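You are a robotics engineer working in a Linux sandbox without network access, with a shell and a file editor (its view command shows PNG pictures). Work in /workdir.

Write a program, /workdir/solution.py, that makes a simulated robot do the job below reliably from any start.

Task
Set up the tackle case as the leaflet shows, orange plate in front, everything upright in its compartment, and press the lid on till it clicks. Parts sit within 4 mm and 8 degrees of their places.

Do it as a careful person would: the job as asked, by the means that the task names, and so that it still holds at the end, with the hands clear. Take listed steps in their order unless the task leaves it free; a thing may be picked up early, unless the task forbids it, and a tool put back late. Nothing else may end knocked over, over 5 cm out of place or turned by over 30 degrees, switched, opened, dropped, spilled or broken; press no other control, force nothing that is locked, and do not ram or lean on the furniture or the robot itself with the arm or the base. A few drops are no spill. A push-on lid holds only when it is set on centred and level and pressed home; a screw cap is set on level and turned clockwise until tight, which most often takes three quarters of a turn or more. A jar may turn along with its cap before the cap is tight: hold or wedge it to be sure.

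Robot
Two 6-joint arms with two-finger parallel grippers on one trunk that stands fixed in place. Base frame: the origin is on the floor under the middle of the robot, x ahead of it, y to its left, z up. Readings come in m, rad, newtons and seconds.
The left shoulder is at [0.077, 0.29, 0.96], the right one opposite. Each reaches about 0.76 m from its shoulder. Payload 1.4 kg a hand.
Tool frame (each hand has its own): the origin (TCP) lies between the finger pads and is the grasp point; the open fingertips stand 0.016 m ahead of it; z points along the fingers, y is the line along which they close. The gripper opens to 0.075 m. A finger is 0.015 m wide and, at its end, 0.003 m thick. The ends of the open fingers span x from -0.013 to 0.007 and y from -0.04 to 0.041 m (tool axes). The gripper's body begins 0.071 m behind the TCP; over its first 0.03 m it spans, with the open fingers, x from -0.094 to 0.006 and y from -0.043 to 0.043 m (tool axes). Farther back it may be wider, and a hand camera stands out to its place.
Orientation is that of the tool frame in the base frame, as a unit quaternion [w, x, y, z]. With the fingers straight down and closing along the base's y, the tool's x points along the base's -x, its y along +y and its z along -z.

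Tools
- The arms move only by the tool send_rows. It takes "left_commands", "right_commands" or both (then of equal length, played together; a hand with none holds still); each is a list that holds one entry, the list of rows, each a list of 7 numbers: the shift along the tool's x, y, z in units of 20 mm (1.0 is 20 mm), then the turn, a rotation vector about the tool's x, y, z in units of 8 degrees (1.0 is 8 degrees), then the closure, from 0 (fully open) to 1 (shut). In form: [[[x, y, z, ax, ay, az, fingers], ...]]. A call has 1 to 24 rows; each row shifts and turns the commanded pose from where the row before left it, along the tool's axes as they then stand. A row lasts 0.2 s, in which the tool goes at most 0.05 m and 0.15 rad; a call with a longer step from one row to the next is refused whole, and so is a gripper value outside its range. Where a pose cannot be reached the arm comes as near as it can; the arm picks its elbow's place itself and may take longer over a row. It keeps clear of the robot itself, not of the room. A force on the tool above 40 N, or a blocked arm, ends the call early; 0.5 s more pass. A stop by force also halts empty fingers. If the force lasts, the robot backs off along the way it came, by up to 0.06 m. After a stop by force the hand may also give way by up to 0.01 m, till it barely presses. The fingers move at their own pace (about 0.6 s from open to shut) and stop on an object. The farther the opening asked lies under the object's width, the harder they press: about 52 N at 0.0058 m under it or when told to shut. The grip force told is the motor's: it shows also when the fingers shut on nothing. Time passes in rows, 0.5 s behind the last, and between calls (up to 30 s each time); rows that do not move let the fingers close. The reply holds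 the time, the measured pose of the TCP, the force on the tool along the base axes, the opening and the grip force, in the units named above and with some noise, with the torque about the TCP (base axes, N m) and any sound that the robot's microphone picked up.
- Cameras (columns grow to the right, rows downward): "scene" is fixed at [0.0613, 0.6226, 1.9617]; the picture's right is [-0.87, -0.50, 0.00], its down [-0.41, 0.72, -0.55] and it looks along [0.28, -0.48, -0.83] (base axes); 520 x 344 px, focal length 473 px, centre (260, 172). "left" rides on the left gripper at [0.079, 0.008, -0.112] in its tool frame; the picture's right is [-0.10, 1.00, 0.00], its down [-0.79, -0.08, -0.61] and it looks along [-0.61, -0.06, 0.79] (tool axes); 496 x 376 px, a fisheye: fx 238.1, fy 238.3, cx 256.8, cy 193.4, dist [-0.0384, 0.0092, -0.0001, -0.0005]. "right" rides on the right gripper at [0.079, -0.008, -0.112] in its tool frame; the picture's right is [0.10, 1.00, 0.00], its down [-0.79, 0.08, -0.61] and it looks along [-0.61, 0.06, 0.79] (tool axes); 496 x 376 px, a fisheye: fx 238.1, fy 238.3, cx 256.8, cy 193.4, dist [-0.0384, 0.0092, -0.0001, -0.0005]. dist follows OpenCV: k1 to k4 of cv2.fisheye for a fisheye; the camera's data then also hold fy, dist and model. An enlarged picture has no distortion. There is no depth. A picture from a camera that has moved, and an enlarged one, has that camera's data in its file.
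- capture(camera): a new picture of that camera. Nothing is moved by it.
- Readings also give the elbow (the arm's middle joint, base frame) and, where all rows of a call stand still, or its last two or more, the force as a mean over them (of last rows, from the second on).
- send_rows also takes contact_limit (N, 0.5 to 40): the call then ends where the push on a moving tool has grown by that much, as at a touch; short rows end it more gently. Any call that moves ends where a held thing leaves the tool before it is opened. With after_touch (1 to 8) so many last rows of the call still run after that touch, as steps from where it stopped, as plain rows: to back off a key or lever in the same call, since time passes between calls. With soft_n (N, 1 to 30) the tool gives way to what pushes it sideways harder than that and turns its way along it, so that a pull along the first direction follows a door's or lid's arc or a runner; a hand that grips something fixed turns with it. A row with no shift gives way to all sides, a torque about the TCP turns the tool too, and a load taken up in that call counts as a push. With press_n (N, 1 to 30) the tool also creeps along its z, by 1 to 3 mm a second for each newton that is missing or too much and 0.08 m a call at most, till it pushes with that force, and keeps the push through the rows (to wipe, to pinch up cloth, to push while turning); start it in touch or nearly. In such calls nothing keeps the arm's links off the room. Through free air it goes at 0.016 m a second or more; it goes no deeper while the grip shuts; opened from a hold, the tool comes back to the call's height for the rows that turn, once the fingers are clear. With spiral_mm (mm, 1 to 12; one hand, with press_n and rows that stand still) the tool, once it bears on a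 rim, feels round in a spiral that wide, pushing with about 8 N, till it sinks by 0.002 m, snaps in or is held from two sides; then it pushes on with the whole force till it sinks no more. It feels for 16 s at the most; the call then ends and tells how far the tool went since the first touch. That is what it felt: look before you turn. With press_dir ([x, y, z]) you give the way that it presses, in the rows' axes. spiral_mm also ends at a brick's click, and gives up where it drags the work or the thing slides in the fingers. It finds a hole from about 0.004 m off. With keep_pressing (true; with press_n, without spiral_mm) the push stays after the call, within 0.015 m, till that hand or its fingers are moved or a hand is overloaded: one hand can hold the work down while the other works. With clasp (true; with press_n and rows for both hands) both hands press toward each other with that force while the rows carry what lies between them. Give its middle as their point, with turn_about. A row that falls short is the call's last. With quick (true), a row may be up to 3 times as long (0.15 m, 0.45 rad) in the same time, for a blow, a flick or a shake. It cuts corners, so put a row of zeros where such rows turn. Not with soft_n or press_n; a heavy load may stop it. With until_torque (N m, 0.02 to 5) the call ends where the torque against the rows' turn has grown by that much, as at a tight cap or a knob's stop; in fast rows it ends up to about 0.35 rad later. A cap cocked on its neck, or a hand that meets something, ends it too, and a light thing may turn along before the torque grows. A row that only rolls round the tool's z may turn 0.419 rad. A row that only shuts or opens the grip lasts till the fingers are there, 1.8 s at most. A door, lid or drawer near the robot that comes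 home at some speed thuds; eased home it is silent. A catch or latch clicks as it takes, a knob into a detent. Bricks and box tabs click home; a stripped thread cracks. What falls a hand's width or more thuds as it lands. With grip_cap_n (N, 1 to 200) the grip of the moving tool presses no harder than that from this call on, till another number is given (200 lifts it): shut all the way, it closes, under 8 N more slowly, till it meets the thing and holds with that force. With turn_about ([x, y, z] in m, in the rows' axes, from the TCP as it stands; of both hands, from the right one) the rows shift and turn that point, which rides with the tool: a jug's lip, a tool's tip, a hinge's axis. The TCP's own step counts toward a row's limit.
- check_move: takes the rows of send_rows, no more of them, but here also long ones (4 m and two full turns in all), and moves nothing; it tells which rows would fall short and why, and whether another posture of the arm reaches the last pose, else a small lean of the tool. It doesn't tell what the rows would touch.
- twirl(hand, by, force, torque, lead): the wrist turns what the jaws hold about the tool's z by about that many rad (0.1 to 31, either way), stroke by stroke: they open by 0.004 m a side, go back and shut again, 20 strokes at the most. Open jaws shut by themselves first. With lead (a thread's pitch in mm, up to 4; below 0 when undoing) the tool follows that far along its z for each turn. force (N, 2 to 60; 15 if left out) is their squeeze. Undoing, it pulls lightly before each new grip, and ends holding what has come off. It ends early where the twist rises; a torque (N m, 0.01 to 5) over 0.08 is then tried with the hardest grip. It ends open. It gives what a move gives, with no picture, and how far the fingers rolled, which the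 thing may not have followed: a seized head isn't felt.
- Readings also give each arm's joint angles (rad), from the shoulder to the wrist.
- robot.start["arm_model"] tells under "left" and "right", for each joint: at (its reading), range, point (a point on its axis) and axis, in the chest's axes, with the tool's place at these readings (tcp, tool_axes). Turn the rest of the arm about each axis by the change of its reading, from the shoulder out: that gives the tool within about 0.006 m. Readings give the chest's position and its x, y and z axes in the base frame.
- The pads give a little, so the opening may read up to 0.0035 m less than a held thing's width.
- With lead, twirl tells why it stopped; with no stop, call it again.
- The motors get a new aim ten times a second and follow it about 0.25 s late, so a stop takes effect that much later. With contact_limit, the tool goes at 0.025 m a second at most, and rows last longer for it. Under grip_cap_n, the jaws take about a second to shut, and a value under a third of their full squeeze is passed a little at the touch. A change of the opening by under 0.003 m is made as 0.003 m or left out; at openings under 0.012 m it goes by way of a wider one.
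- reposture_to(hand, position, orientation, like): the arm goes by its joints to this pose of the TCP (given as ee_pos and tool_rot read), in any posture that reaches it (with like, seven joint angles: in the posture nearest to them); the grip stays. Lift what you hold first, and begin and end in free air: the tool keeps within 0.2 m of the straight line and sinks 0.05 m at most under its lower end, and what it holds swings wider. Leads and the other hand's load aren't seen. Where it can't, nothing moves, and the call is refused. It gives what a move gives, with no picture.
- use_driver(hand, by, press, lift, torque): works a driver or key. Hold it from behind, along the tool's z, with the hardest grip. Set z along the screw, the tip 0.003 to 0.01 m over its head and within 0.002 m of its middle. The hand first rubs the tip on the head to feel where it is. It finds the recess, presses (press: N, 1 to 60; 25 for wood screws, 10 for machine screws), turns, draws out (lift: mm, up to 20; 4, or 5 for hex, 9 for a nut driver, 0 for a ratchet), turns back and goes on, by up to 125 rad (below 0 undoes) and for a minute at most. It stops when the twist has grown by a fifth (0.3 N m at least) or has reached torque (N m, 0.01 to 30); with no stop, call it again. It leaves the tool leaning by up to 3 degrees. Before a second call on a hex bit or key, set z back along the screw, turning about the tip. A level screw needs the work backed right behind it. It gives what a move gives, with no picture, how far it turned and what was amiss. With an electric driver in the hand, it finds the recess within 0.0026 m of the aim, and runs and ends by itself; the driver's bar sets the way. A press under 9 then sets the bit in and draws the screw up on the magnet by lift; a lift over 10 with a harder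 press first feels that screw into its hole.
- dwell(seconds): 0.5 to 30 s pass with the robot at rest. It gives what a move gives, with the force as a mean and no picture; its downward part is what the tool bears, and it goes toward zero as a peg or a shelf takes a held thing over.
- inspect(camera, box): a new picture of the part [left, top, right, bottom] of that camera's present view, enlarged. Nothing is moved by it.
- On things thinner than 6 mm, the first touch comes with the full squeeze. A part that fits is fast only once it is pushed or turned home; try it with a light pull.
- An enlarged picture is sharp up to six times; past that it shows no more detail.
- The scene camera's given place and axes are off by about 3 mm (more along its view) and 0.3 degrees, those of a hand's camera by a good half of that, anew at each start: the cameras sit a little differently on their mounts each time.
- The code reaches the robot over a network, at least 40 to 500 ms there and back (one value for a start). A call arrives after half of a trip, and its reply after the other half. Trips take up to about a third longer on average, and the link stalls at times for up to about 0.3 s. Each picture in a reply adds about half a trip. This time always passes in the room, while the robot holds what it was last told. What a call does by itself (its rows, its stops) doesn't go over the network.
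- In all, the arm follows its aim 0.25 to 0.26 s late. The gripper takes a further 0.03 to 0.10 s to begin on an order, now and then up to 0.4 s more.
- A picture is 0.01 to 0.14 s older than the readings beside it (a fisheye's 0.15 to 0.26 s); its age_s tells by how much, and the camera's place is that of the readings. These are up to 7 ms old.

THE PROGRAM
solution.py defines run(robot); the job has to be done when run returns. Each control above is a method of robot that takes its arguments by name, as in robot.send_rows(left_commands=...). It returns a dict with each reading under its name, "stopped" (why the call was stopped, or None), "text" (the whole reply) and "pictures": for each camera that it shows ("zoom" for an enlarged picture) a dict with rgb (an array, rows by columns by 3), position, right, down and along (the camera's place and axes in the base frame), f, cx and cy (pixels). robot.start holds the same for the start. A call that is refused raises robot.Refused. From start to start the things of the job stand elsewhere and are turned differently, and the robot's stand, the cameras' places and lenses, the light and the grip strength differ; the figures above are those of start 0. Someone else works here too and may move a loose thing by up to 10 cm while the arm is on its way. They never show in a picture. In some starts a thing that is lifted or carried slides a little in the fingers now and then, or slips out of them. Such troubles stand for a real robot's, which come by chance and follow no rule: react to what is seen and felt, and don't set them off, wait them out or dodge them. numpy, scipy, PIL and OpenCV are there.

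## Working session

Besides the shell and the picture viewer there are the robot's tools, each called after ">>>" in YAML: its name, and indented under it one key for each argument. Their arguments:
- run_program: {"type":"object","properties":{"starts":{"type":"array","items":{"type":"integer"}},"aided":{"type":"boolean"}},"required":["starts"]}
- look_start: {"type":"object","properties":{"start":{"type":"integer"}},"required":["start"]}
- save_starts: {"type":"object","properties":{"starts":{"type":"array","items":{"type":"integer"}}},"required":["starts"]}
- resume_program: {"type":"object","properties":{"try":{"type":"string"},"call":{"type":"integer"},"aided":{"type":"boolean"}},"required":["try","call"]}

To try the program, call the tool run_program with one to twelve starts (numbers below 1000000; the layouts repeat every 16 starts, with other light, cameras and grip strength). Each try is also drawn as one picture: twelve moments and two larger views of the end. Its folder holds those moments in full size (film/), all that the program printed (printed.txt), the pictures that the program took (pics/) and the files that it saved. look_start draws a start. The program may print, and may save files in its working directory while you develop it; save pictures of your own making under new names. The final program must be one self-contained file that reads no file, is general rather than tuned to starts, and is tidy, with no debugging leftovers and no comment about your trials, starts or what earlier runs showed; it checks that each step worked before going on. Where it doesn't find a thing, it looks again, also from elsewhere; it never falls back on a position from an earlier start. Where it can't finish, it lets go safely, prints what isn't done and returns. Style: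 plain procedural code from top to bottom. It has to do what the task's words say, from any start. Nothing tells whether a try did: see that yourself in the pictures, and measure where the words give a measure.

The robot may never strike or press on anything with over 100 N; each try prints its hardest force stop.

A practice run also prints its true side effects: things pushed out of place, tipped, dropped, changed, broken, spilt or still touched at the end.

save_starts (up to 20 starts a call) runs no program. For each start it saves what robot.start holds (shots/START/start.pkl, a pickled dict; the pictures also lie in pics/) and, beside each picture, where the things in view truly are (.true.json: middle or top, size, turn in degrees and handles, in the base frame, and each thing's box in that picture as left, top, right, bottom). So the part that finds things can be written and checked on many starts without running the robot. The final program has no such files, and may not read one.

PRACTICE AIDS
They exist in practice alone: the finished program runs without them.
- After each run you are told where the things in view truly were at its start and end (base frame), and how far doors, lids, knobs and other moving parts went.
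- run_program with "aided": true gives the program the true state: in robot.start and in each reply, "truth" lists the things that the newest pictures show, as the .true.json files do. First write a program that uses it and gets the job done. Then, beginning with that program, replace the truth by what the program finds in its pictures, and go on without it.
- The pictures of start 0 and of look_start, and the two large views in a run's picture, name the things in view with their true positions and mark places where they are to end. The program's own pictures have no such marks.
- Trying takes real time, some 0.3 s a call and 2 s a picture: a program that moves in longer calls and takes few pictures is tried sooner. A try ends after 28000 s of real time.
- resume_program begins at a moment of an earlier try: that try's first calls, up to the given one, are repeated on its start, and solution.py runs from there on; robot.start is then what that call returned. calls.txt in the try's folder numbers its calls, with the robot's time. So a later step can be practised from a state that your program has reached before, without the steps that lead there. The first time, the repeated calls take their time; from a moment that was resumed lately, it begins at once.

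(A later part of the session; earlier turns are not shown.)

```bash
cd /workdir; cat src/d_plan.py
```

```text
# ---------------------------------------------------------------- room for the hand

TRAVEL_HEIGHT, RELEASE_GAP, WALL_OPENING = 0.062, 0.002, 0.02
RACK_CELL = (0.035, 0.019)


def prism(T, half, top, rounding=0.0):
    """An upright obstacle whose footprint is a box with rounded corners."""
    return [*T[:2, 3], heading(T), *half, rounding, top]


def prisms_of(sort, T):
    body = prism(T, sort.half, T[2, 3] + sort.height, sort.half[1] if not sort.symmetry else 0)
    return [body, prism(T, LID_HALF, T[2, 3] + LID_TOP)] if sort is LID else [body]


def case_prisms(case, places):
    """The walls and ribs of the case at that pose, and what is in those places."""
    rows = ROW * np.arange(-1.5, 2)
    boxes = [(x, 0, WALL / 2, CASE_HALF[1]) for x in rows]
    boxes += [(0, side * (CASE_HALF[1] - WALL / 2), CASE_HALF[0], WALL / 2) for side in (-1, 1)]
    boxes += [(x, y, 0.0055, 0.004) for x, y in grid(rows, SLOT_PITCH * np.arange(-1, 2))]
    walls = [prism(case @ flat(x, y), half, RIM) for x, y, *half in boxes]
    return walls + [row for each in places for row in prisms_of(each.sort, case @ each.pose)]


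def table_prisms(w, skip=None):
    """The rack and the loose things."""
    rack = [prism(T, RACK_CELL, 0.02) for T in w.rack]
    return rack + [row for thing in w.things if thing is not skip for row in prisms_of(thing.sort, thing.pose)]


def obstacles(w, skip=None):
    return case_prisms(case_pose(w), [each for each in w.places if each.filled]) + table_prisms(w, skip)


def clearance(points, prisms):
    """Least distance of each set of points from the obstacles; below zero inside one."""
    least = np.full(points.shape[:-1], 0.06)
    low = points[..., 2] < RIM + 0.02
    near, found = points[low], least[low]
    for x, y, yaw, half_x, half_y, rounding, top in prisms:
        beyond = np.abs((near[:, :2] - [x, y]) @ about(2, yaw)[:2, :2]) - [half_x - rounding, half_y - rounding]
        beside = norm(np.maximum(beyond, 0), axis=1) + np.minimum(np.maximum(*beyond.T), 0) - rounding
        found = np.minimum(found, np.maximum(beside, near[:, 2] - top))
    least[low] = found
    return least.min(-1)


def finger_points(width):
    """Points along the edges of the fingers and over their outer faces."""
    parts = hand_parts(width)
    edges = [np.linspace(part[:4], part[4:], 21) for part in parts[:2]]
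    edges += [np.linspace(part[[0, 1, 2, 3]], part[[8, 9, 4, 5]], 13) for part in parts[2:4]]
    faces = [np.linspace(edge[::2, 1], edge[::2, 3], 10)[1:-1] for edge in edges]
    return np.vstack([each.reshape(-1, 3) for each in edges + faces])


def body_points():
    """Points over the front of the hand's body and round its camera."""
    camera = hand_parts(0)[5].reshape(-1, 2, 3)[[3, 1, 0, 2]]
    ring = np.vstack([np.linspace(a, b, int(norm(b[0] - a[0]) / 0.008) + 2) for a, b in zip(camera, camera[1:])])
    return np.vstack([np.linspace(ring[:, 0], ring[:, 1], 6).reshape(-1, 3),
                      grid(np.linspace(-0.094, 0.007, 12), np.linspace(-0.045, 0.045, 11), [-0.068])])


def hovering(T, load=np.zeros((1, 3))):
    """Tool poses above T at which the hand and the points of its load pass over everything."""
    lowest = apply(T, np.vstack([*hand_parts(0.05), load]))[..., 2].min(-1)
    return pose(np.maximum(TRAVEL_HEIGHT - lowest, 0)[..., None] * [0, 0, 1]) @ T


def strain(w, arm, T):
    """How hard tool poses are for an arm: 0 at ease, infinite out of reach."""
    q = joints_for(w, arm, T)
    room = np.minimum(q - JOINT_LOW, JOINT_HIGH - q)
    cost = (np.maximum(1 - room / [0.2, 0.2, 0.5, 0.15, 0.25, 0.2], 0) ** 2) @ [3, 3, 6, 3, 3, 3]
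    return np.where(room.min(-1) > 0.02, cost + 0.3 * q[..., 4] ** 2, np.inf)


def crowding(T, width, prisms):
    """How tight it is for the hand at tool poses T with that opening: 0 with room, infinite where it hits."""
    fingers, body = apply(T, finger_points(width)), apply(T, body_points())
    lowest = np.minimum(fingers[..., 2].min(-1), body[..., 2].min(-1))
    room = np.min([clearance(fingers, prisms), clearance(body, prisms) - 0.005, 4 * lowest - 0.004], 0)
    return np.where(room > 0.0005, 4 * np.maximum(1 - room / 0.007, 0) ** 2, np.inf)


def awkwardness(w, arm, T, width, prisms):
    """The cost of coming straight down to tool poses T."""
    cost = np.maximum(strain(w, arm, T), strain(w, arm, hovering(T)))
    cost[cost < np.inf] += crowding(T[cost < np.inf], width, prisms)
    return cost


# ---------------------------------------------------------------- grasps

PAD = pose([0, 0, -0.008])


def grips(sort):
    """Poses of the tool in a thing's frame, and what each costs."""
    leans = np.r_[-20:41:10, 15, 25, 35, 45:61:3]
    shifts = {"divider": [0], "lid": [0, -0.015, -0.028]}.get(sort.name, [0, -0.006, -0.011])
    rises = [0, 0.004] if sort.height > 0.02 else [0]
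    yaw, lean, shift, rise = grid([0, 180] if sort.symmetry else [0], leans, shifts, rises).T
    keep = (lean > 44) | ((shift == 0) & (rise == 0))
    yaw, lean, shift, rise = yaw[keep], lean[keep], shift[keep], rise[keep]
    forth = 0.004 * (sort.symmetry > np.pi)
    poses = (flat(forth, 0, yaw * DEG) @ flat(shift, 0, 0, sort.grip_height + rise)
             @ pose([0, 0, 0], attitude(0, lean * DEG)) @ PAD)
    return poses, ((lean - 15) / 25) ** 2 - 300 * shift + 200 * rise


def slants(sort):
    """Turns of the tool about a thing that stands, which shutting the fingers undoes, and what each costs."""
    if not sort.symmetry:
        return flat(0, 0, np.arange(0, 360, 15) * DEG), np.zeros(24)
    twists, tips = {"divider": ([0], [0]), "lid": ([0, -8, 8], np.r_[-24:25:8])}.get(
        sort.name, (np.r_[-45:46:15], [0, -10, 10]))
    twist, tip = grid(twists, tips).T
    pivot = pose([0, 0, sort.grip_height - 0.008])
    lift = pose(np.abs(tip)[:, None] * [0, 0, 0.00015])
    return (lift @ flat(0, 0, twist * DEG) @ pivot @ pose([0, 0, 0], about(0, tip * DEG)) @ inv(pivot),
            (twist / 15) ** 2 + np.abs(tip) / 6)


def opening_for(sort, gap_each_side, twist=0.0):
    across = (2 * sort.half[1] + 0.022 * abs(np.sin(twist))) / abs(np.cos(twist)) if sort.symmetry else 2 * sort.half[1]
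    return min(across + 2 * gap_each_side, FULL_OPENING)


def taking_costs(w, arm, thing, prisms):
    """Tool poses, openings and costs for taking a thing, by slant and grip. Beside a part in the case
    only the fingertips need room: the tapered fingers then ease it away from the wall."""
    sort, (turns, turn_cost), (holds, hold_cost) = thing.sort, slants(thing.sort), grips(thing.sort)
    poses = thing.pose @ turns[:, None] @ holds
    spare, short = 0.008, 0
    if in_case(w, thing.pose) and sort is not LID:
        spare, short = (0.002 if sort.half[1] > 0.015 else 0.003), 0.009
    widths = np.array([opening_for(sort, spare, heading(turn)) for turn in turns])
    costs = np.zeros(poses.shape[:2])
    for width in set(widths):
        costs[widths == width] = awkwardness(w, arm, raised(poses[widths == width], short), width, prisms)
    return poses, widths, costs + turn_cost[:, None] + hold_cost


def laying_poses(sort, T):
    """Tool poses for laying a thing at T, by turn and grip."""
    turns = np.arange(0, 2 * np.pi, sort.symmetry or 15 * DEG)
    return T @ flat(0, 0, turns)[:, None] @ grips(sort)[0]


def packing_costs(sort):
    """What each grip costs for laying a part in the case, where leaning fingers lack room and spoil the view."""
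    lean = np.arccos(-grips(sort)[0][:, 2, 2]) / DEG
    steepest = {"divider": 90, "lid": 26}.get(sort.name, 36)
    return np.where(lean < steepest, np.maximum(lean - 20, 0) / 10 * (sort is not DIVIDERS), np.inf)


def laying_costs(w, arm, sort, goal, prisms, some):
    """The costs of laying a thing at a goal, by turn and grip; only some grips are weighed."""
    poses = laying_poses(sort, goal)
    costs = np.zeros(poses.shape[:2]) + np.where(some, packing_costs(sort) if in_case(w, goal) else 0, np.inf)
    some = costs[0] < np.inf
    if some.any():
        costs[:, some] += awkwardness(w, arm, poses[:, some], opening_for(sort, RELEASE_GAP), prisms)
    return costs


def loose(w, sort):
    return [thing for thing in w.things if thing.sort is sort]


def serving(w, sort):
    """The arms that may pack a sort of thing: dividers and lid come from the side on which they were found."""
    if sort in (DIVIDERS, LID) and loose(w, sort):
        return [w.arms[int(np.mean([thing.pose[1, 3] for thing in loose(w, sort)]) < 0)]]
    return w.arms


def transfers(w, thing, goals):
    """For each goal that a thing can be brought to in one grip, the easiest way to do so."""
    prisms, holds = obstacles(w, thing), grips(thing.sort)[0]
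    takings = [(arm, *taking_costs(w, arm, thing, prisms)) for arm in w.arms]
    for goal in goals:
        poses, plans = laying_poses(thing.sort, goal), []
        for arm, takes, widths, taking in takings:
            laying = laying_costs(w, arm, thing.sort, goal, prisms, taking.min(0) < np.inf)
            grip = np.argmin(taking.min(0) + laying.min(0))
            slant, turn = taking[:, grip].argmin(), laying[:, grip].argmin()
            plans.append(SimpleNamespace(
                thing=thing, goal=goal, arm=arm, cost=taking[slant, grip] + laying[turn, grip],
                approach=inv(thing.pose) @ takes[slant, grip], width=widths[slant], hold=holds[grip],
                turn=inv(goal) @ poses[turn, grip] @ inv(holds[grip])))
        if min(plan.cost for plan in plans) < np.inf:
            yield min(plans, key=lambda plan: plan.cost)


def free_spots(w, thing, zone):
    """Poses on the table at which a thing would stand clear of the others and of a zone, and what each costs."""
    half, yaws = thing.sort.extent, np.arange(0, thing.sort.symmetry or 0.01, 45 * DEG)
    spots = flat(*grid(np.arange(0.3, 0.68, 0.03), np.arange(-0.57, 0.48, 0.03), yaws).T)
    points = apply(spots, footprint(half))
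    room = clearance(points, table_prisms(w, thing) + swept([case_pose(w)]) + zone)
    costs = 3 * norm(spots[:, :2, 3] - thing.pose[:2, 3], axis=1) + 6 * np.abs(spots[:, 0, 3] - 0.4) - 20 * room
    free = (room > (0.012 if thing.sort is LID else 0.025)) & (points[..., 0].min(1) > w.edge + 0.025)
    free &= points[..., 0].max(1) < w.back - 0.03
    return spots[free], costs[free]


def detour(w, thing, zone, onward):
    """The best way to move a thing to a free spot outside a zone, from which it could go on to the onward pose."""
    sort, prisms, (spots, costs) = thing.sort, obstacles(w, thing), free_spots(w, thing, zone)
    if not len(spots):
        return None
    poses = laying_poses(sort, spots[:, None, None])
    reach = np.array([strain(w, arm, poses).min(1) for arm in w.arms]) + grips(sort)[1]
    taking = np.array([taking_costs(w, arm, thing, prisms)[2].min(0) for arm in w.arms])
    if onward is not None:
        laying = np.array([laying_costs(w, arm, sort, onward, prisms, True).min(0) for arm in w.arms])
        costs += np.minimum((reach + laying[:, None]).min((0, 2)), 30 + 50 * norm(spots[:, :2, 3] - onward[:2, 3], axis=1))
    ranks = costs + (reach + taking[:, None]).min((0, 2))
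    order = [k for k in np.argsort(ranks)[:40] if ranks[k] < np.inf]
    plans = list(islice(transfers(w, thing, spots[order]), 8))
    return min(plans, key=lambda plan: plan.cost + costs[np.all(spots == plan.goal, (1, 2))][0], default=None)


# ---------------------------------------------------------------- where the case should stand

def stand_costs(w, stands, places):
    """For poses of the case, the cost of the hardest of those places."""
    worst = np.zeros(len(stands))
    for each in places:
        poses = laying_poses(each.sort, each.pose)
        earlier = w.places[:[other is each for other in w.places].index(True)]
        cost = crowding(poses, opening_for(each.sort, RELEASE_GAP), case_prisms(np.eye(4), earlier))
        cost += grips(each.sort)[1] + packing_costs(each.sort)
        some, alive = cost < cost.min() + 4, worst < np.inf
        poses = raised(stands[alive, None] @ poses[some], 0.04)
        reach = np.min([strain(w, arm, poses) for arm in serving(w, each.sort)], 0)
        worst[alive] = np.maximum(worst[alive], (reach + cost[some] - cost.min()).min(1))
    return worst


def case_route(start, goal):
    """Poses of the case on its way: a wide turn is made on arrival, a slight one as it goes."""
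    turn, share = wrap(heading(goal) - heading(start)), np.linspace(0, 1, 11)
    points = start[:2, 3] + share[:, None] * (goal - start)[:2, 3]
    if abs(turn) < 45 * DEG:
        return flat(*points.T, heading(start) + share * turn)
    return np.concatenate([flat(*points.T, heading(start)),
                           flat(*points[-1], heading(start) + np.linspace(0, turn, 19)[1:])])


def swept(route):
    return [prism(T, CASE_HALF + 0.003, RIM) for T in route]


def blocking(w, route):
    """The small parts that stand in the way of the case."""
    parts = [thing for thing in w.things if thing.sort not in (DIVIDERS, LID) and not in_case(w, thing.pose)]
    return [thing for thing in parts if clearance(apply(thing.pose, footprint(thing.sort.half)), swept(route)) < 0.012]


def best_stand(w, places, slack):
    """Where the case should stand, turned by slack at most, for those places to be within easy reach; or None."""
    case = case_pose(w)
    xs = np.arange(max(w.edge + CASE_HALF[0] + 0.01, 0.43), 0.55, 0.015)
    stands = flat(*grid(xs, np.arange(-0.16, 0.17, 0.02), np.arange(-slack, slack + 0.01, 10 * DEG)).T)
    stands = np.concatenate([case[None], stands]) if abs(wrap(heading(case))) < slack + 6 * DEG else stands
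    costs = stand_costs(w, stands, places) + (wrap(heading(stands)) / slack) ** 2
    costs += 3 * norm(stands[:, :2, 3] - case[:2, 3], axis=1) + 1.5 * np.any(stands != case, axis=(1, 2))
    fixed = [prism(T, RACK_CELL, 1) for T in w.rack] + [prism(thing.pose, LID_HALF, 1) for thing in loose(w, LID)]
    best, least = None, np.inf
    for k in np.argsort(costs):
        if costs[k] >= least:
            break
        route = case_route(case, stands[k])
        outline = apply(route, footprint(CASE_HALF))
        room = clearance(outline, fixed)
        if room.min() >= min(room[0], 0.01) and outline[..., 0].max() < w.back:
            cost = costs[k] + 0.4 * len(blocking(w, route)) * np.any(stands[k] != case)
            best, least = (stands[k], cost) if cost < least else (best, least)
    return best


def best_stroke(w, route):
    """The arm and the grip on a wall that slide the case farthest along a route, and the poses that it covers."""
    long_walls = grid(ROW * np.arange(-1.5, 2), SLOT_PITCH * np.arange(-1.5, 2), [-90, 90], np.r_[-10:46:9])
    end_walls = grid(ROW * np.arange(-1, 2), np.array([-1, 1]) * (CASE_HALF[1] - WALL / 2), [0, 180], np.r_[-10:46:9])
    x, y, yaw, lean = np.vstack([long_walls, end_walls]).T
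    holds = flat(x, y, yaw * DEG, RIM - 0.008) @ pose([0, 0, 0], attitude(0, lean * DEG)) @ PAD
    best = SimpleNamespace(cost=np.inf)
    for arm in w.arms:
        strains = np.array([strain(w, arm, raised(T @ holds, 0.02)) for T in route])
        strains[0] = awkwardness(w, arm, route[0] @ holds, WALL_OPENING, obstacles(w))
        strains = np.maximum.accumulate(strains) + 20 * np.hypot(x, y) + ((lean - 10) / 25) ** 2
        costs = strains[1:] + np.linspace(15, 0, len(route))[1:, None]
        steps, grip = np.unravel_index(costs.argmin(), costs.shape)
        if costs.min() < best.cost:
            best = SimpleNamespace(cost=costs.min(), arm=arm, hold=holds[grip], route=route[:steps + 2])
    return best
```

```bash
cd /workdir; cat src/e_work.py
```

```text
# ---------------------------------------------------------------- getting about

PARKING = (0.30, 0.42, 0.24, 10, 12)
CASE_LOOKOUTS = [(0.46, 0.08, 0.25, -25, 17), (0.40, 0.16, 0.26, -40, 20), (0.50, 0.22, 0.26, -10, 22)]
TABLE_LOOKOUTS = [(0.46, 0.08, 0.25, -25, 17), (0.34, 0.10, 0.22, -28, 12), (0.50, 0.34, 0.25, 0, 20), PARKING]
MORE_LOOKOUTS = [(0.58, 0.12, 0.18, -15, 38), (0.60, 0.38, 0.18, 5, 38), (0.46, 0.55, 0.20, 25, 20),
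                 (0.42, 0.28, 0.16, 25, 8), (0.40, 0.00, 0.16, -40, 10), (0.28, 0.24, 0.16, -10, 0)]


def lookout(arm, x, y, z, yaw, lean):
    """A pose of the left tool, mirrored for the right one; angles in degrees."""
    return pose([x, y * arm.side, z], attitude(yaw * arm.side * DEG, lean * DEG))


def other(w, arm):
    return w.arms[arm is w.arms[0]]


def above(arm, T):
    """The pose over T at which this hand and what it holds pass over everything."""
    if not arm.held:
        return hovering(T)
    return hovering(T, apply(arm.held.pose, footprint(arm.held.sort.extent)))


def rise(w, arm):
    for _ in range(3):
        T = tool_pose(w, arm)
        if above(arm, T)[2, 3] - T[2, 3] < 0.01 or glide(w, arm, above(arm, T), pace=0.015, free=False):
            break
    get_in_step(w, arm)


def travel(w, arm, *targets):
    """Goes up, then over to the targets."""
    for pace in (0.03, 0.02, 0.01):
        rise(w, arm)
        if glide(w, arm, *targets, pace=pace):
            return
    raise Unfinished(f"the {arm.hand} arm is blocked")


def descend(w, arm, T, *heights):
    """Comes down over a tool pose by way of those heights, mending its aim at each."""
    for height in heights:
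        far = norm(gap(tool_pose(w, arm), raised(T, height))[:3]) > 0.025
        if not (glide(w, arm, raised(T, height), pace=0.012) if far else inch(w, arm, raised(T, height))):
            break


def step_back(w, arm):
    """Sends an arm to its post, out of the other one's way."""
    post = lookout(arm, *PARKING) if arm.post is None else arm.post
    if norm(gap(tool_pose(w, arm), post)[:3]) > 0.025:
        travel(w, arm, post)


def visit(w, arm, T):
    step_back(w, other(w, arm))
    travel(w, arm, T)


# ---------------------------------------------------------------- looking

PLATE = grid([-CASE_HALF[0] - 0.002], np.linspace(-0.028, 0.028, 8), np.linspace(0.014, 0.026, 4))


def find_case(w, arm):
    """Looks for the case from where the hand is, then from lookouts. Returns a picture of it."""
    for place in [None] + CASE_LOOKOUTS:
        if place:
            visit(w, arm, lookout(arm, *place))
        view = snap(w, arm)
        if (w.spread[CASE_STATE, CASE_STATE][0, 0] < 0.05 ** 2 and track_case(w, view)) or spot_case(w, view):
            return view
    raise Unfinished("the case was not found")


def calibrate(w, arm):
    """Learns the errors of an arm and its camera by looking at the case from several sides."""
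    visit(w, arm, lookout(arm, *CASE_LOOKOUTS[0]))
    set_opening(w, arm, FULL_OPENING)
    balance(w, arm)
    views = [find_case(w, arm)]
    for back, aside, height, yaw, lean in ((0.06, 0.05, 0.17, -50, 22), (0.08, 0, 0.16, 15, 25), (0, 0.04, 0.2, -20, 40)):
        x, y = w.state[CASE_STATE][:2]
        x, y = min(x - back, 0.48 if lean < 30 else 0.56), max(y * arm.side + aside, 0)
        travel(w, arm, lookout(arm, x, y, height, yaw, lean))
        views.append(find_case(w, arm))
    seat_camera(w, arm, views)


def plate_in_front(w, arm):
    """Whether the side of the case that faces the robot bears the orange plate."""
    x, y, yaw = w.state[CASE_STATE]
    shares = []
    for aside in (0.03, -0.03):
        visit(w, arm, pose([min(x - 0.14, 0.45), y + aside, 0.16], attitude(-0.3 * arm.side, 15 * DEG)))
        view = find_case(w, arm)
        shares.append(share_of(view, "orange", apply(case_pose(w) @ flat(0, 0, wrap(yaw, np.pi) - yaw), PLATE)))
    return np.mean(shares) > 0.35


def look(w, arm):
    """Keeps the case and the loose things up to date from where the hand is. Returns the picture."""
    view = snap(w, arm)
    track_case(w, view)
    notice(w, view)
    return view


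def missing(w):
    """The sorts of which fewer loose ones are known than places wait for."""
    waiting = [each.sort for each in w.places if not each.filled]
    return [sort for sort in waiting if sum(each is sort for each in waiting) > len(loose(w, sort))]


def survey(w, lookouts, enough=lambda: False):
    """Looks over the table with both hands in turn, until it has seen enough. Returns the pictures."""
    views = []
    for arm in sorted(w.arms, key=lambda arm: arm.side * tool_pose(w, arm)[1, 3]):
        for place in lookouts:
            if not enough():
                visit(w, arm, lookout(arm, *place))
                views.append(look(w, arm))
    return views


def find(w, sort):
    """The loose things of a sort; searches for them if none is known."""
    for lookouts in (TABLE_LOOKOUTS, MORE_LOOKOUTS):
        survey(w, lookouts, lambda: loose(w, sort))
    if not loose(w, sort):
        raise Unfinished(f"no {sort.name} was found")
    return loose(w, sort)


def measure(w, arm, parts, T, spread):
    """The pose of a thing near T, from an enlarged picture; None if it is not there."""
    points = apply(T, np.vstack([shape for _, shape in parts]))
    view = snap(w, arm, points.mean(0), norm(points - points.mean(0), axis=1).max() + 0.012)
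    T, agrees, in_view = fit_outline(w, view, parts, T, spread)
    fill = filled(w, view, parts, T)
    note("measure", round(agrees, 2), round(in_view, 2), round(fill, 2))
    return T if agrees > 0.45 and in_view > 0.25 and fill > 0.1 and agrees + fill > 0.9 else None


def forget(w, thing):
    w.things = [each for each in w.things if each is not thing]


def still_there(w, arm, thing):
    """Measures a thing from close by; forgets it if it is gone."""
    T = measure(w, arm, thing.sort.parts, thing.pose, standing(thing.sort, 0.004))
    if T is None:
        forget(w, thing)
        return False
    thing.pose, thing.doubt = flat(*T[:2, 3], heading(T), T[2, 3]), 0.0
    return True


# ---------------------------------------------------------------- taking and laying

def gripped(arm, sort):
    """Whether the fingers stand as far apart as that sort of thing is wide."""
    return max(2 * sort.half[1] - 0.006, 0.0007) < arm.width < 2 * sort.half[1] + 0.004


def check_grip(w, arm):
    """Measures how the held thing sits in the fingers. Tells whether it is still there and upright."""
    held = arm.held
    if not gripped(arm, held.sort):
        return False
    if held.sort is not DIVIDERS:
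        spread = [0.003, 0.003, 0.0015, 0, 0, 0.08 * (held.sort.symmetry > 0)]
        T = measure(w, arm, held.sort.parts, tool_pose(w, arm) @ held.pose, spread)
        if T is None:
            return False
        note("grip", offset(inv(tool_pose(w, arm) @ held.pose) @ T) * 1000)
        held.pose = inv(tool_pose(w, arm)) @ T
    return True


def let_go(w, arm, width):
    """Opens the fingers, but not so far that they wedge between walls, and draws them off slowly."""
    least = 2 * arm.held.sort.half[1] + 0.001 if arm.held else 0
    arm.held = arm.post = None
    set_opening(w, arm, width)
    if arm.width < width - 0.0006:
        note("wedged", width, arm.width)
        set_opening(w, arm, max(arm.width - 0.0025, least))
    T = tool_pose(w, arm)
    for height in (0.007, 0.018):
        inch(w, arm, raised(T, height), pace=0.004, free=False)
    note("up", width, gap(tool_pose(w, arm), T)[:3] @ T[:3, :3] * 1000)
    rise(w, arm)


def take(w, plan):
    """Picks a thing up, unless a closer look shows it elsewhere than planned. Tells whether it is held."""
    arm, thing, planned = plan.arm, plan.thing, plan.thing.pose
    visit(w, arm, hovering(planned @ plan.approach))
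    set_opening(w, arm, plan.width)
    look(w, arm)
    top = thing.sort.height - thing.sort.grip_height + 0.012
    for heights in ((top + 0.012, top + 0.006), (top, 0.4 * top, 0)):
        if not still_there(w, arm, thing) or np.any(np.abs(gap(thing.pose, planned)) > np.repeat([0.007, 0.12], 3)):
            return False
        descend(w, arm, thing.pose @ plan.approach, *heights)
    sunk = inv(thing.pose @ plan.approach) @ tool_pose(w, arm)
    note("sunk", offset(sunk) * 1000)
    if norm(sunk[:3, 3]) > 0.005:
        return False
    squeeze(w, arm, 20 if thing.sort not in (DIVIDERS, LID) else 50)
    note("width", arm.width)
    if not gripped(arm, thing.sort):
        let_go(w, arm, plan.width)
        return False
    forget(w, thing)
    shift = (inv(thing.pose @ plan.approach) @ tool_pose(w, arm))[:3, 3] * [1, 0, 1]
    arm.held = SimpleNamespace(sort=thing.sort, pose=inv(plan.hold @ pose(shift)), home=thing.pose)
    rise(w, arm)
    if thing.sort is LID:
        out = tool_pose(w, arm)[:2, 3] - arm.base[:2]
        arm.post = pose([*(out * min(0.45 / norm(out) - 1, 0)), 0.02]) @ above(arm, thing.pose @ plan.hold)
        travel(w, arm, arm.post)
    return True


def lay(w, arm, goal):
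    """Sets the held thing down at the pose that goal() gives. Tells whether it was still held there."""
    sort = arm.held.sort

    def tool(height):
        return raised(goal() @ inv(arm.held.pose), height)

    travel(w, arm, above(arm, tool(0)))
    if in_case(w, goal()):
        find_case(w, arm)
        travel(w, arm, above(arm, tool(0)))
    held = check_grip(w, arm)
    if gripped(arm, sort):
        descend(w, arm, tool(0), 0.04, 0.022)
        for _ in range(4):
            descend(w, arm, tool(0), 0.013, 0.008, 0.004)
            inch(w, arm, tool(0.0005), free=False)
            note("laid", offset(inv(goal()) @ tool_pose(w, arm) @ arm.held.pose) * 1000)
            if norm(gap(tool_pose(w, arm) @ arm.held.pose, goal())[:2]) < (0.0013 if in_case(w, goal()) else 0.01):
                break
    widths = [opening_for(sort, spare) for spare in (0.009, 0.007, 0.005, 0.004, 0.003)]
    roomy = [width for width in widths if crowding(tool_pose(w, arm), width, obstacles(w)) < 3]
    let_go(w, arm, max(roomy + [opening_for(sort, RELEASE_GAP)]))
    return held


def set_aside(w, thing, zone, onward=None):
    """Tries once to move a thing to a free spot outside a zone, from which it can go on to the onward pose."""
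    plan = detour(w, thing, zone, onward)
    note("aside", thing.sort.name, thing.pose[:2, 3], plan and (plan.arm.hand, plan.goal[:2, 3].round(3), round(plan.cost, 1)))
    if plan is None:
        look_closer(w, thing)
    elif take(w, plan):
        lay(w, plan.arm, lambda: plan.goal @ plan.turn)
        look(w, plan.arm)


def look_closer(w, thing):
    """Looks again at a thing for which no grip was found."""
    arm = overlook(w, thing.pose[:2, 3], 0.11, w.random.uniform(-0.3, 0.3))
    forget(w, thing)
    look(w, arm)


# ---------------------------------------------------------------- the case

def slide_case(w, stroke):
    """Grips a wall of the case and slides it along the stroke's route."""
    arm, start = stroke.arm, stroke.route[0]
    visit(w, arm, hovering(start @ stroke.hold))
    set_opening(w, arm, WALL_OPENING)
    notice(w, find_case(w, arm))
    if norm(gap(case_pose(w), start)[:2]) > 0.012 or blocking(w, stroke.route):
        return
    travel(w, arm, hovering(case_pose(w) @ stroke.hold))
    descend(w, arm, case_pose(w) @ stroke.hold, 0.022, 0)
    if 0.001 < squeeze(w, arm, 50) < 0.006:
        hold = inv(case_pose(w)) @ tool_pose(w, arm)
        glide(w, arm, *(stroke.route[1:] @ hold), pace=0.015, free=False)
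        moved = tool_pose(w, arm) @ inv(hold)
        w.state[CASE_STATE] = *moved[:2, 3], heading(moved)
    loosen_case(w, 0.005, 0.05)
    let_go(w, arm, WALL_OPENING)
    notice(w, find_case(w, arm))


def stand_case(w, places, slack):
    """Slides the case, clearing its way first, until those places are within reach. Tells whether they are."""
    goal = best_stand(w, places, slack)
    if goal is None:
        return False
    note("stand", w.state[CASE_STATE], goal[:2, 3], heading(goal))
    for _ in range(40):
        if np.all(np.abs(gap(case_pose(w), goal)) < np.repeat([0.012, 4 * DEG], 3)):
            return True
        route = case_route(case_pose(w), goal)
        things = blocking(w, route)
        if things:
            set_aside(w, things[w.random.integers(len(things))], swept(route))
            continue
        stroke = best_stroke(w, route)
        if stroke.cost == np.inf:
            break
        note("stroke", stroke.arm.hand, stroke.hold[:2, 3], len(stroke.route), len(route))
        slide_case(w, stroke)
        note("case", w.state[CASE_STATE])
    raise Unfinished("the case could not be brought within reach")


def set_up_case(w):
    """Finds the case and everything else, and stands the case within reach with its plate in front."""
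    for arm in w.arms:
        calibrate(w, arm)
    if not plate_in_front(w, w.arms[int(w.state[CASE_STATE][1] < 0)]):
        w.state[CASE_STATE][2] += np.pi
    w.edge = table_edge(survey(w, TABLE_LOOKOUTS))
    w.things = [thing for thing in w.things if thing.pose[0, 3] > w.edge]
    survey(w, MORE_LOOKOUTS, lambda: not missing(w))
    note("missing", [sort.name for sort in missing(w)], len(w.things), len(w.rack), w.edge)
    w.back = apply(case_pose(w), footprint(CASE_HALF))[:, 0].max() + 0.02
    if not (stand_case(w, w.places, 10 * DEG) or stand_case(w, w.places[:6], 40 * DEG)):
        raise Unfinished("there is no room for the case within reach")


# ---------------------------------------------------------------- dividers

def side_view(w, arm):
    """A tool pose at an end of the case, from which the camera sees the dividers' faces."""
    return case_pose(w) @ pose([0, 0.21 * arm.side, 0.235], attitude(-arm.side * np.pi / 2, 40 * DEG))


def watch_divider(w, arm):
    """Measures the held divider with the other hand's camera, which sees it from the side."""
    watcher = other(w, arm)
    track_case(w, snap(w, watcher))
    T = measure(w, watcher, DIVIDERS.parts, tool_pose(w, arm) @ arm.held.pose, [0.005, 0, 0.004, 0, 0.12, 0])
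    if T is not None:
        note("watched", offset(inv(tool_pose(w, arm) @ arm.held.pose) @ T) * 1000)
        arm.held.pose = inv(tool_pose(w, arm)) @ T
    return T is not None


def seated(w, watcher, target):
    """Looks whether a slot holds its divider, and no higher than it should."""
    view = find_case(w, watcher)
    T = case_pose(w) @ target.pose
    view = snap(w, watcher, T[:3, 3] + [0, 0, 0.025], 0.045)
    face, over = [share_of(view, "orange", apply(T, grid(np.linspace(-0.018, 0.018, 9), [-0.001 * watcher.side], heights)))
                  for heights in ([0.015, 0.025, 0.033], [0.039])]
    note("seated", face, over)
    return face > 0.7 and not over > 0.3


def slot_in(w, plan, target):
    """Leads the held divider into its slot: near corner first, then against that wall until the far one drops."""
    arm, watcher = plan.arm, other(w, plan.arm)

    def tool(back, height, tilt):
        slot = pose(target.pose[:3, 3] * [1, 1, 0] + [back, aside, height], about(1, -tilt * DEG))
        return case_pose(w) @ slot @ plan.turn @ inv(arm.held.pose)

    def depth():
        return RIM - (tool_pose(w, arm) @ arm.held.pose)[2, 3]

    for back, aside in 0.001 * np.array([(0, 0), (0, 0), (-1, -1), (0, 1), (-2, 0), (1.5, 0), (0, -2), (0, 2)]):
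        watcher.post = side_view(w, watcher)
        visit(w, arm, above(arm, tool(back, RIM, 3)))
        find_case(w, arm)
        if not gripped(arm, DIVIDERS):
            break
        travel(w, arm, above(arm, tool(back, RIM, 3)))
        descend(w, arm, tool(back, RIM, 3), 0.014, 0.01)
        track_case(w, snap(w, arm))
        watch_divider(w, arm)
        descend(w, arm, tool(back, RIM, 3), 0.007, 0.004)
        for step in ((back, RIM - 0.005, 3), (-0.003, RIM - 0.007, 2), (-0.002, RIM - 0.016, 0)):
            inch(w, arm, tool(*step), 0.0007, pace=0.004, free=False)
            note("slot", offset(inv(case_pose(w) @ target.pose) @ tool_pose(w, arm) @ arm.held.pose @ inv(plan.turn)) * 1000)
            if depth() > 0.008:
                break
        loosen_case(w, 0.001, 0.005)
        if depth() > 0.008:
            glide(w, arm, tool(0, CASE_FLOOR - 0.01, 0), pace=0.008, free=False)
            glide(w, arm, tool(0, CASE_FLOOR, 0), pace=0.008, free=False)
            note("depth", depth())
            if depth() > 0.03:
                break
    else:
        raise Unfinished("a divider does not go into its slot")
    let_go(w, arm, opening_for(DIVIDERS, 0.007))


# ---------------------------------------------------------------- the lid

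def press_on(w, plan, target):
    """Sets the held lid on the rim and presses until it clicks. Tells whether it did."""
    arm = plan.arm

    def tool(height):
        return raised(case_pose(w) @ target.pose @ plan.turn @ inv(arm.held.pose), height)

    w.heard = ""
    for _ in range(6):
        visit(w, arm, above(arm, tool(0)))
        if not gripped(arm, LID):
            break
        if not track_case(w, snap(w, arm)):
            step_back(w, arm)
            find_case(w, other(w, arm))
            visit(w, arm, above(arm, tool(0)))
        check_grip(w, arm)
        descend(w, arm, tool(0), 0.028, 0.021)
        note("track", track_case(w, snap(w, arm)))
        descend(w, arm, tool(0), 0.016, 0.012)
        for height in (0.005, -0.002, -0.012):
            inch(w, arm, tool(height), 0.0007, free=False)
        note("lid", offset(inv(case_pose(w) @ target.pose @ plan.turn) @ tool_pose(w, arm) @ arm.held.pose) * 1000)
        loosen_case(w, 0.001, 0.005)
        for force in (16, 26):
            if "snap" not in w.heard and gap(tool_pose(w, arm), tool(0))[2] < 0.005:
                send(w, arm, [arm.aim], rest=10, press_n=force, press_dir=(-tool_pose(w, arm)[2, :3]).tolist())
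                arm.aim, arm.in_step = arm.q, False
        if "snap" in w.heard:
            break
    else:
        raise Unfinished("the lid does not click home")
    let_go(w, arm, opening_for(LID, 0.01))
    return "snap" in w.heard


# ---------------------------------------------------------------- packing

def overlook(w, point, height, aside):
    """Brings the nearer hand to where its camera looks steeply down on a point; returns its arm."""
    arm = min(w.arms, key=lambda arm: norm(point - arm.base[:2]))
    out = point - arm.base[:2]
    reach = np.clip(norm(out), 0.25, 0.6)
    yaw, lean = np.arctan2(out[1], out[0]), np.interp(reach, [0.42, 0.6], [8, 36]) * DEG
    visit(w, arm, pose([*(arm.base[:2] + out / norm(out) * reach), height], attitude(yaw + aside, lean)))
    return arm


def in_place(w, target, allowed):
    """Looks whether a place holds its part; in doubt, a second time from elsewhere."""
    misses = []
    for height, aside, share in ((0.12, 0, 0.8), (0.1, 0.3, 1)):
        arm = overlook(w, (case_pose(w) @ target.pose)[:2, 3], height, aside)
        view = find_case(w, arm)
        T = measure(w, arm, target.sort.parts, case_pose(w) @ target.pose, standing(target.sort, 0.003))
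        if T is not None:
            misses.append(offset(inv(case_pose(w) @ target.pose) @ T))
            note("in place", target.sort.name, misses[-1] * 1000, true_miss(target))
            miss = np.mean(misses, 0) / (share * allowed)
            if norm(miss[:2]) < 1 and abs(miss[2]) < 1.5 and abs(miss[5]) < 32:
                return True
    notice(w, view)
    return False


def pack(w, target):
    """Brings a part to its place, by way of a nearer spot if one grip will not do."""
    for attempt in range(10):
        goal, allowed = case_pose(w) @ target.pose, min(0.0027 + 0.0002 * attempt, 0.0035)
        things = find(w, target.sort)
        things = [thing for thing in things if in_case(w, thing.pose)] or things
        plans = [plan for thing in things for plan in transfers(w, thing, [goal]) if plan.cost < 16]
        plan = min(plans, key=lambda plan: plan.cost, default=None)
        note("pack", target.sort.name, plan and (plan.arm.hand, plan.thing.pose[:2, 3].round(3), round(plan.cost, 1),
             round(np.arccos(-plan.hold[2, 2]) / DEG)))
        if plan is None and in_case(w, things[0].pose) and target.sort not in (DIVIDERS, LID):
            target.filled = in_place(w, target, 0.0035)
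        if plan is None and not target.filled:
            set_aside(w, things[0], [], goal)
        elif plan and take(w, plan):
            if target.sort is LID:
                target.filled = press_on(w, plan, target)
            elif target.sort is DIVIDERS:
                slot_in(w, plan, target)
                target.filled = seated(w, other(w, plan.arm), target)
            else:
                lay(w, plan.arm, lambda: case_pose(w) @ target.pose @ plan.turn)
                target.filled = in_place(w, target, allowed)
            if not target.filled:
                look(w, plan.arm)
        if target.filled:
            w.things = [thing for thing in w.things if norm(gap(thing.pose, goal)[:2]) > 0.015]
            checkpoint(w)
            return
    raise Unfinished(f"the {target.sort.name} could not be put in its place")


def do_job(w):
    set_up_case(w)
    checkpoint(w)
    fill_case(w)


def fill_case(w):
    for places in (w.places[:6], w.places[6:]):
        waiting = [target for target in places if not target.filled]
        for arm in w.arms:
            arm.post = None
        if len(waiting) == 11 and not stand_case(w, waiting, 10 * DEG):
            raise Unfinished("there is no room for the case within reach")
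        for target in waiting:
            pack(w, target)


def run(robot):
    w = begin(robot)
    try:
        do_job(w)
    except Unfinished as reason:
        print("Not done:", reason)
    for arm in w.arms:
        if arm.held:
            lay(w, arm, lambda: arm.held.home)
        arm.post = None
        step_back(w, arm)
```

```bash
cd /workdir; cat dev/dry.py dev/p1.py dev/hooks.py dev/mk.sh dev/ed.py; cat dev/lib.py
```

```text
import os; os.environ['OMP_NUM_THREADS']=os.environ['OPENBLAS_NUM_THREADS']='1'
import lib
from lib import *
from p1 import world,LIDS
G=vars(lib); OUT=[]
def f2(T): return '(%d,%d,%d)'%(T[0,3]*100,T[1,3]*100,heading(T)/DEG)
def _take(w,plan):
    forget(w,plan.thing); plan.arm.held=SimpleNamespace(sort=plan.thing.sort); w.plan=plan; return True
def _lay(w,arm,goal):
    p=w.plan; ins=in_case(w,p.goal); lean=np.arccos(-p.hold[2,2])/DEG
    if not ins: w.things.append(SimpleNamespace(sort=p.thing.sort,pose=p.goal)); OUT.append(f'{p.thing.sort.name}:{arm.hand[0]}{f2(p.thing.pose)}>{f2(p.goal)}[{p.cost:.0f}]')
    elif p.cost>7 or p.thing.sort is LID: OUT.append(f'{p.thing.sort.name}:{arm.hand[0]}[{p.cost:.0f},{lean:.0f}]')
    arm.held=None; return True
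def _slide(w,s): w.state[CASE_STATE]=*s.route[-1][:2,3],heading(s.route[-1]); OUT.append('CASE'+f2(s.route[-1]))
def _closer(w,t): raise Unfinished('no grip for '+t.sort.name)
G.update(take=_take,lay=_lay,slide_case=_slide,look=lambda *a:None,look_closer=_closer,in_place=lambda *a:True,seated=lambda *a:True,checkpoint=lambda w:None,
  slot_in=lambda w,p,t:_lay(w,p.arm,0),press_on=lambda w,p,t:_lay(w,p.arm,0),find=lambda w,s:loose(w,s))
EDGE={0:.278,11:.287,5:.275,6:.281,8:.332,9:.32,1:.263,10:.32,12:.284,13:.281}
def dry(s):
    w=world(s); w.edge=EDGE.get(s,w.edge); OUT.clear(); t0=time.time()
    if not loose(w,KINDS['purple weight']): w.things.append(SimpleNamespace(sort=KINDS['purple weight'],pose=flat(.6,.48)))
    try:
        if not (stand_case(w,w.places,10*DEG) or stand_case(w,w.places[:6],40*DEG)): raise Unfinished('no stand')
        fill_case(w)
    except Unfinished as e: OUT.append('FAIL '+str(e))
    return f'{s} {time.time()-t0:.0f}s '+' '.join(OUT)
if __name__=='__main__':
    from multiprocessing import Pool
    for r in Pool(2).imap(dry,list(map(int,sys.argv[1:])) or range(16)): print(r,flush=True)
from lib import *
NM={'gold jigging lure':'gold lure','teal jigging lure':'teal lure','green bait pot':'green pot','black bait pot':'black pot','blue line spool':'spool','pink depth weight':'pink weight'}
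LIDS={0:(.64,-.50,-16),1:(.57,-.3,90),2:(.59,-.37,0),3:(.56,-.45,100),4:(.64,-.32,80),5:(.57,-.55,90),6:(.60,-.58,18),7:(.77,-.28,82),8:(.62,-.32,0),9:(.68,-.41,0),10:(.75,-.40,-18),11:(.54,-.46,90),12:(.54,-.45,80),13:(.6,-.75,90),14:(.57,-.42,100),15:(.58,-.42,70)}
def world(s):
    st=pickle.load(open(f'shots/{s}/start.pkl','rb')); w=begin(SimpleNamespace(start=st)); T=truth(s)
    w.state[CASE_STATE]=[*T[0]['centre'][:2],(T[0]['yaw']+90)*DEG]
    for t in T[1:]:
        k=KINDS[NM.get(t['name'],t['name'])]; w.things.append(SimpleNamespace(sort=k,pose=flat(*t['centre'][:2],(t['yaw']+90*(k is DIVIDERS))*DEG,k.level)))
        if k is DIVIDERS: w.rack.append(w.things[-1].pose)
    x,y,a=LIDS[s]; w.things.append(SimpleNamespace(sort=LID,pose=flat(x,y,a*DEG)))
    w.edge=min(t.pose[0,3]-t.sort.half[0] for t in w.things)-.025; w.back=apply(case_pose(w),footprint(CASE_HALF))[:,0].max()+.02
    return w
if __name__=='__main__':
  for s in range(16):
    w=world(s); t0=time.time(); out=[]
    for places,slack in((w.places,10),(w.places[:6],40),(w.places[6:],10)):
        S=best_stand(w,places,slack*DEG)
        if S is None: out.append(None); continue
        parts=[t for t in w.things if t.sort not in(DIVIDERS,LID)]; R=case_route(case_pose(w),S); way=blocking(w,R)
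        out.append((np.round([*S[:2,3],heading(S)/DEG],2).tolist(),len(way),round(float(stand_costs(w,S[None],places)[0]),1)))
        keep=w.things; w.things=[t for t in w.things if not any(t is u for u in way)]
        for k in range(5):
            b=best_stroke(w,case_route(case_pose(w),S))
            if b.cost==np.inf: out.append('stuck'); break
            out.append((b.arm.hand[0],(b.hold[:2,3]*100).round().tolist(),len(b.route),round(float(b.cost),1))); w.state[CASE_STATE]=*b.route[-1][:2,3],heading(b.route[-1])
            if np.allclose(b.route[-1],S): break
        w.things=keep
        if len(places)==17: break
    print(s,out,round(time.time()-t0,1))


# ================= dev hooks
import pickle, time, traceback
np.set_printoptions(precision=3,suppress=True,linewidth=220)
class Tap:
    def __init__(s,robot): s.r=robot; s.start=robot.start; s.Refused=robot.Refused; s.log=[]; s.w=None; s.truth=robot.start.get('truth'); s.npic=0
    def __getattr__(s,name):
        def f(**k):
            t0=time.time(); r=getattr(s.r,name)(**k); r2=dict(r); r2['wall']=(t0,time.time())
            if r.get('pictures'):
                s.npic+=1; r2['pictures']={c:{**p,'rgb':cv2.imencode('.png',p['rgb'])[1]} for c,p in r['pictures'].items()}
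            if 'truth' in r: s.truth=r['truth']
            if r.get('stopped'): note('STOP',r['stopped'])
            for l in r.get('text','').split('\n'):
                if any(x in l for x in('sound','click','thud','hear')): note('TEXT',l)
            w=s.w
            if w is not None and r.get('pictures'): r2['world']=pickle.dumps(dict(things=[(t.sort.name,t.pose) for t in w.things],filled=[p.filled for p in w.places],held=[a.held and (a.held.sort.name,a.held.pose) for a in w.arms]))
            s.log.append((name,k,r2,None if w is None else dict(state=w.state.copy(),**({'spread':w.spread.copy()} if r.get('pictures') else {}),arms=[{k:getattr(a,k) for k in('q','aim','way','width','cast','closure')} for a in w.arms]))); return r
        return f
    def save(s): pickle.dump((s.start,s.log),open('log.pkl','wb'))
def at(p,yaw=0,lean=0,tip=0): return pose(p,attitude(yaw*DEG,lean*DEG,tip*DEG))
_begin=begin
def begin(robot):
    w=_begin(robot); robot.w=w; return w
_run=globals().get('run')
def run(robot):
    t=TAP[0]=Tap(robot)
    try: (globals().get('exp') or _run)(t)
    except Exception: print(traceback.format_exc()[-1500:])
    finally: t.save(); open('notes.txt','w').write('\n'.join(NOTES))
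def tru(robot,name): return [t for t in robot.truth if name in t['name']]
def rel(w,arm,T):
    "thing pose in case frame, mm/deg"
    o=offset(inv(case_pose(w))@T); return np.r_[o[:3]*1000,o[3:]/DEG].round(1)
def quick_cal(w,arms):
    w.state[CASE_STATE]=[.55,-.05,0]
    for a in w.arms: get_in_step(w,a); glide(w,a,at([.30,.42*a.side,.24],10*a.side,12))
    for a in arms:
        s=a.side; glide(w,a,at([.46,.08*s,.25],-25*s,17)); balance(w,a); vs=[snap(w,a)]; ok=[spot_case(w,vs[0])]
        for yaw,lean,h,dx,dy in((-50*s,22,.17,-.06,.05),(15*s,25,.16,-.08,0),(-20*s,40,.2,0,.04)):
            P=w.state[CASE_STATE]; glide(w,a,at([min(P[0]+dx,.48 if lean<30 else .56),np.clip(P[1]*s+dy,0,1)*s,h],yaw,lean)); vs.append(snap(w,a)); ok.append(track_case(w,vs[-1]))
        seat_camera(w,a,vs); print('cal',ok,w.state[CASE_STATE])
        if a is not arms[-1]: glide(w,a,at([.30,.42*s,.24],10*s,12))
def last(robot): return robot.log[-1][2]
NOTES=[]; TAP=[None]
def note(*a):
    NOTES.append(f"{len(TAP[0].log) if TAP[0] else 0} "+' '.join(np.array2string(x,precision=3 if np.abs(x).max()<1.0 else 1,suppress_small=True) if isinstance(x,np.ndarray) else f'{x:.4g}' if isinstance(x,float) else str(x) for x in a))

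import io
class _P(pickle.Pickler):
    def persistent_id(s,o):
        if isinstance(o,Tap): return 'robot'
        if isinstance(o,SimpleNamespace) and KINDS.get(getattr(o,'name',None)) is o: return o.name
def checkpoint(w):
    n=len(TAP[0].log)+TAP[0].__dict__.get('base',0); _P(open(f'ck{n}.pkl','wb')).dump(w); note('CK',n)
def restore(robot,path):
    u=type('U',(pickle.Unpickler,),{'persistent_load':lambda s,k: robot if k=='robot' else KINDS[k]})
    w=robot.w=u(open(path,'rb')).load(); robot.base=int(path.split('ck')[-1][:-4]); robot.start0=True; return w

def true_case(truth):
    c=[t for t in truth if 'case' in t['name']]
    if not c: return None
    T=flat(*c[0]['centre'][:2],(c[0]['yaw']+90)*DEG)@pose([.0015,0,0]); P=np.array([p.pose[:2,3] for p in leaflet()[:6]])
    D=np.array([t['centre'][:2] for t in truth if t['name']=='divider' and t['centre'][2]<.764]).reshape(-1,2)
    if len(D)>2:
        L=apply(inv(T),np.c_[D,0*D[:,0]])[:,:2]; k=norm(L[:,None]-P,axis=2).argmin(1); P=P[k]
        A=np.zeros((len(D),2,3)); A[:,0,0]=A[:,1,1]=1; A[:,0,2]=-P[:,1]; A[:,1,2]=P[:,0]; A=A.reshape(-1,3)
        x=np.linalg.solve(A.T@A+np.diag([1,1,.005]),A.T@(L-P).ravel()); T=T@flat(*x)
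    return T
def true_miss(target,truth=None):
    truth=truth or TAP[0].truth; C=truth and true_case(truth)
    if C is None: return None
    G=C@target.pose; t=min((t for t in truth if target.sort.name.split()[-1] in t['name']),key=lambda t:norm(t['centre'][:2]-G[:2,3]),default=None)
    if t is None: return None
    o=offset(inv(G)@flat(*t['centre'][:2],t['yaw']*DEG)); return np.r_[o[:2]*1000,o[5]/DEG*(target.sort.symmetry>0),t['tilt']].round(1)
#!/bin/sh
cd /workdir; cat src/[a-z]_*.py dev/hooks.py "$@" > solution.py; python3 -c "import ast;ast.parse(open('solution.py').read())"
def sub(f,a,b,c=1):
    f='/workdir/'+f; s=open(f).read(); assert a in s,(f,a); open(f,'w').write(s.replace(a,b,c))
def between(f,a,b,new):
    f='/workdir/'+f; s=open(f).read(); i=s.index(a); j=s.index(b,i+1) if b else len(s); open(f,'w').write(s[:i]+new+s[j:])
import sys,glob,pickle,json,time
sys.path.insert(0,'/workdir/dev')
for _f in sorted(glob.glob('/workdir/src/[a-z]_*.py')): exec(compile(open(_f).read(),_f,'exec'))
from mont import mont
def note(*a): pass
np.set_printoptions(precision=3,suppress=True,linewidth=220)
def rundir(n,s='*'): return glob.glob(f'/workdir/runs/{int(n):03d}_start{s}')[0]
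def _ld(d):
    st,log=pickle.load(open(d+'/log.pkl','rb'))
    if len(st.get('pictures') or {})<3 or 'arm_model' not in st:
        first=min(glob.glob('/workdir/runs/*_start'+d.split('start')[1]+'/log.pkl')); st=pickle.load(open(first,'rb'))[0]
    return st,log
def load(n,s='*'): return _ld(rundir(n,s))
def world_at(st,entry):
    w=begin(SimpleNamespace(start=st)); s=entry[3]; w.state=s['state'].copy() if len(s['state'])==57 else w.state
    for a,d in zip(w.arms,s['arms']): a.__dict__.update(d); a.link=a.q-BACKLASH*a.way
    if 'spread' in s: w.spread=s['spread'].astype(float)
    if 'world' in entry[2]:
        d=pickle.loads(entry[2]['world']); w.things=[SimpleNamespace(sort=KINDS[n],pose=T,doubt=1,merit=1) for n,T in d['things']]
        for p,f in zip(w.places,d['filled']): p.filled=f
        for a,h in zip(w.arms,d['held']): a.held=h and SimpleNamespace(sort=KINDS[h[0]],pose=h[1])
    return w
def view_at(st,entry):
    w=world_at(st,entry); p=dict(list(entry[2]['pictures'].values())[0]); p['rgb']=cv2.imdecode(p['rgb'],1)
    arm=w.arms[entry[1]['camera']=='right']
    w.robot=SimpleNamespace(capture=lambda **k:{'pictures':{arm.hand:p}},inspect=lambda **k:{'pictures':{'zoom':p}})
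    return w,snap(w,arm,None if entry[0]=='capture' else np.array([.5,0,0]))
def pics(log): return [i for i,e in enumerate(log) if e[0] in('capture','inspect')]
def bgr(v): return v.rgb[...,::-1].copy()
def dots(im,uv,c=(0,0,255),r=0):
    for u,v in np.asarray(uv).reshape(-1,2):
        if abs(u)<5000 and abs(v)<5000: cv2.circle(im,(int(u),int(v)),r,c,-1)
    return im
def logs(n): return [(int(d.split('start')[1]),*_ld(d)) for d in sorted(glob.glob(f'/workdir/runs/{int(n):03d}_*'))]
def truth(s): return json.load(open(glob.glob(f'/workdir/shots/{s%16}/pics/*scene*.true.json')[0]))['things']

def replay(w,entry):
    """view of a logged picture inside an existing world w"""
    p=dict(list(entry[2]['pictures'].values())[0]); p['rgb']=cv2.imdecode(p['rgb'],1); h=int(entry[1]['camera']=='right'); arm=w.arms[h]; d=entry[3]['arms'][h]
    note_posture(w,arm,d['q'],forward(arm,d['q'])); arm.way=d['way']; arm.link=arm.q-BACKLASH*arm.way; arm.width=d['width']
    w.robot=SimpleNamespace(capture=lambda **k:{'pictures':{arm.hand:p}},inspect=lambda **k:{'pictures':{'zoom':p}})
    return snap(w,arm,None if entry[0]=='capture' else np.array([.5,0,0]))
def scatter(x,y,c,xr,yr,gx,gy,W=260,H=220):
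    im=np.full((H,W,3),255,np.uint8); f=lambda a,b:(int((a-xr[0])/(xr[1]-xr[0])*W),int(H-(b-yr[0])/(yr[1]-yr[0])*H))
    for g in np.arange(np.ceil(xr[0]/gx)*gx,xr[1],gx): cv2.line(im,f(g,yr[0]),f(g,yr[1]),(120,)*3 if abs(g)<1e-9 else (220,)*3)
    for g in np.arange(np.ceil(yr[0]/gy)*gy,yr[1],gy): cv2.line(im,f(xr[0],g),f(xr[1],g),(120,)*3 if abs(g)<1e-9 else (220,)*3)
    C=cv2.applyColorMap((255*(c-np.min(c))/(np.ptp(c)+1e-9)).astype(np.uint8)[:,None],cv2.COLORMAP_JET)[:,0]
    for a,b,k in zip(x,y,C): cv2.circle(im,f(a,b),1,tuple(int(v) for v in k),-1)
    cv2.rectangle(im,(0,0),(W-1,H-1),(0,0,0)); return im
_h=open('/workdir/dev/hooks.py').read(); exec(_h[_h.index('def true_case'):])
```

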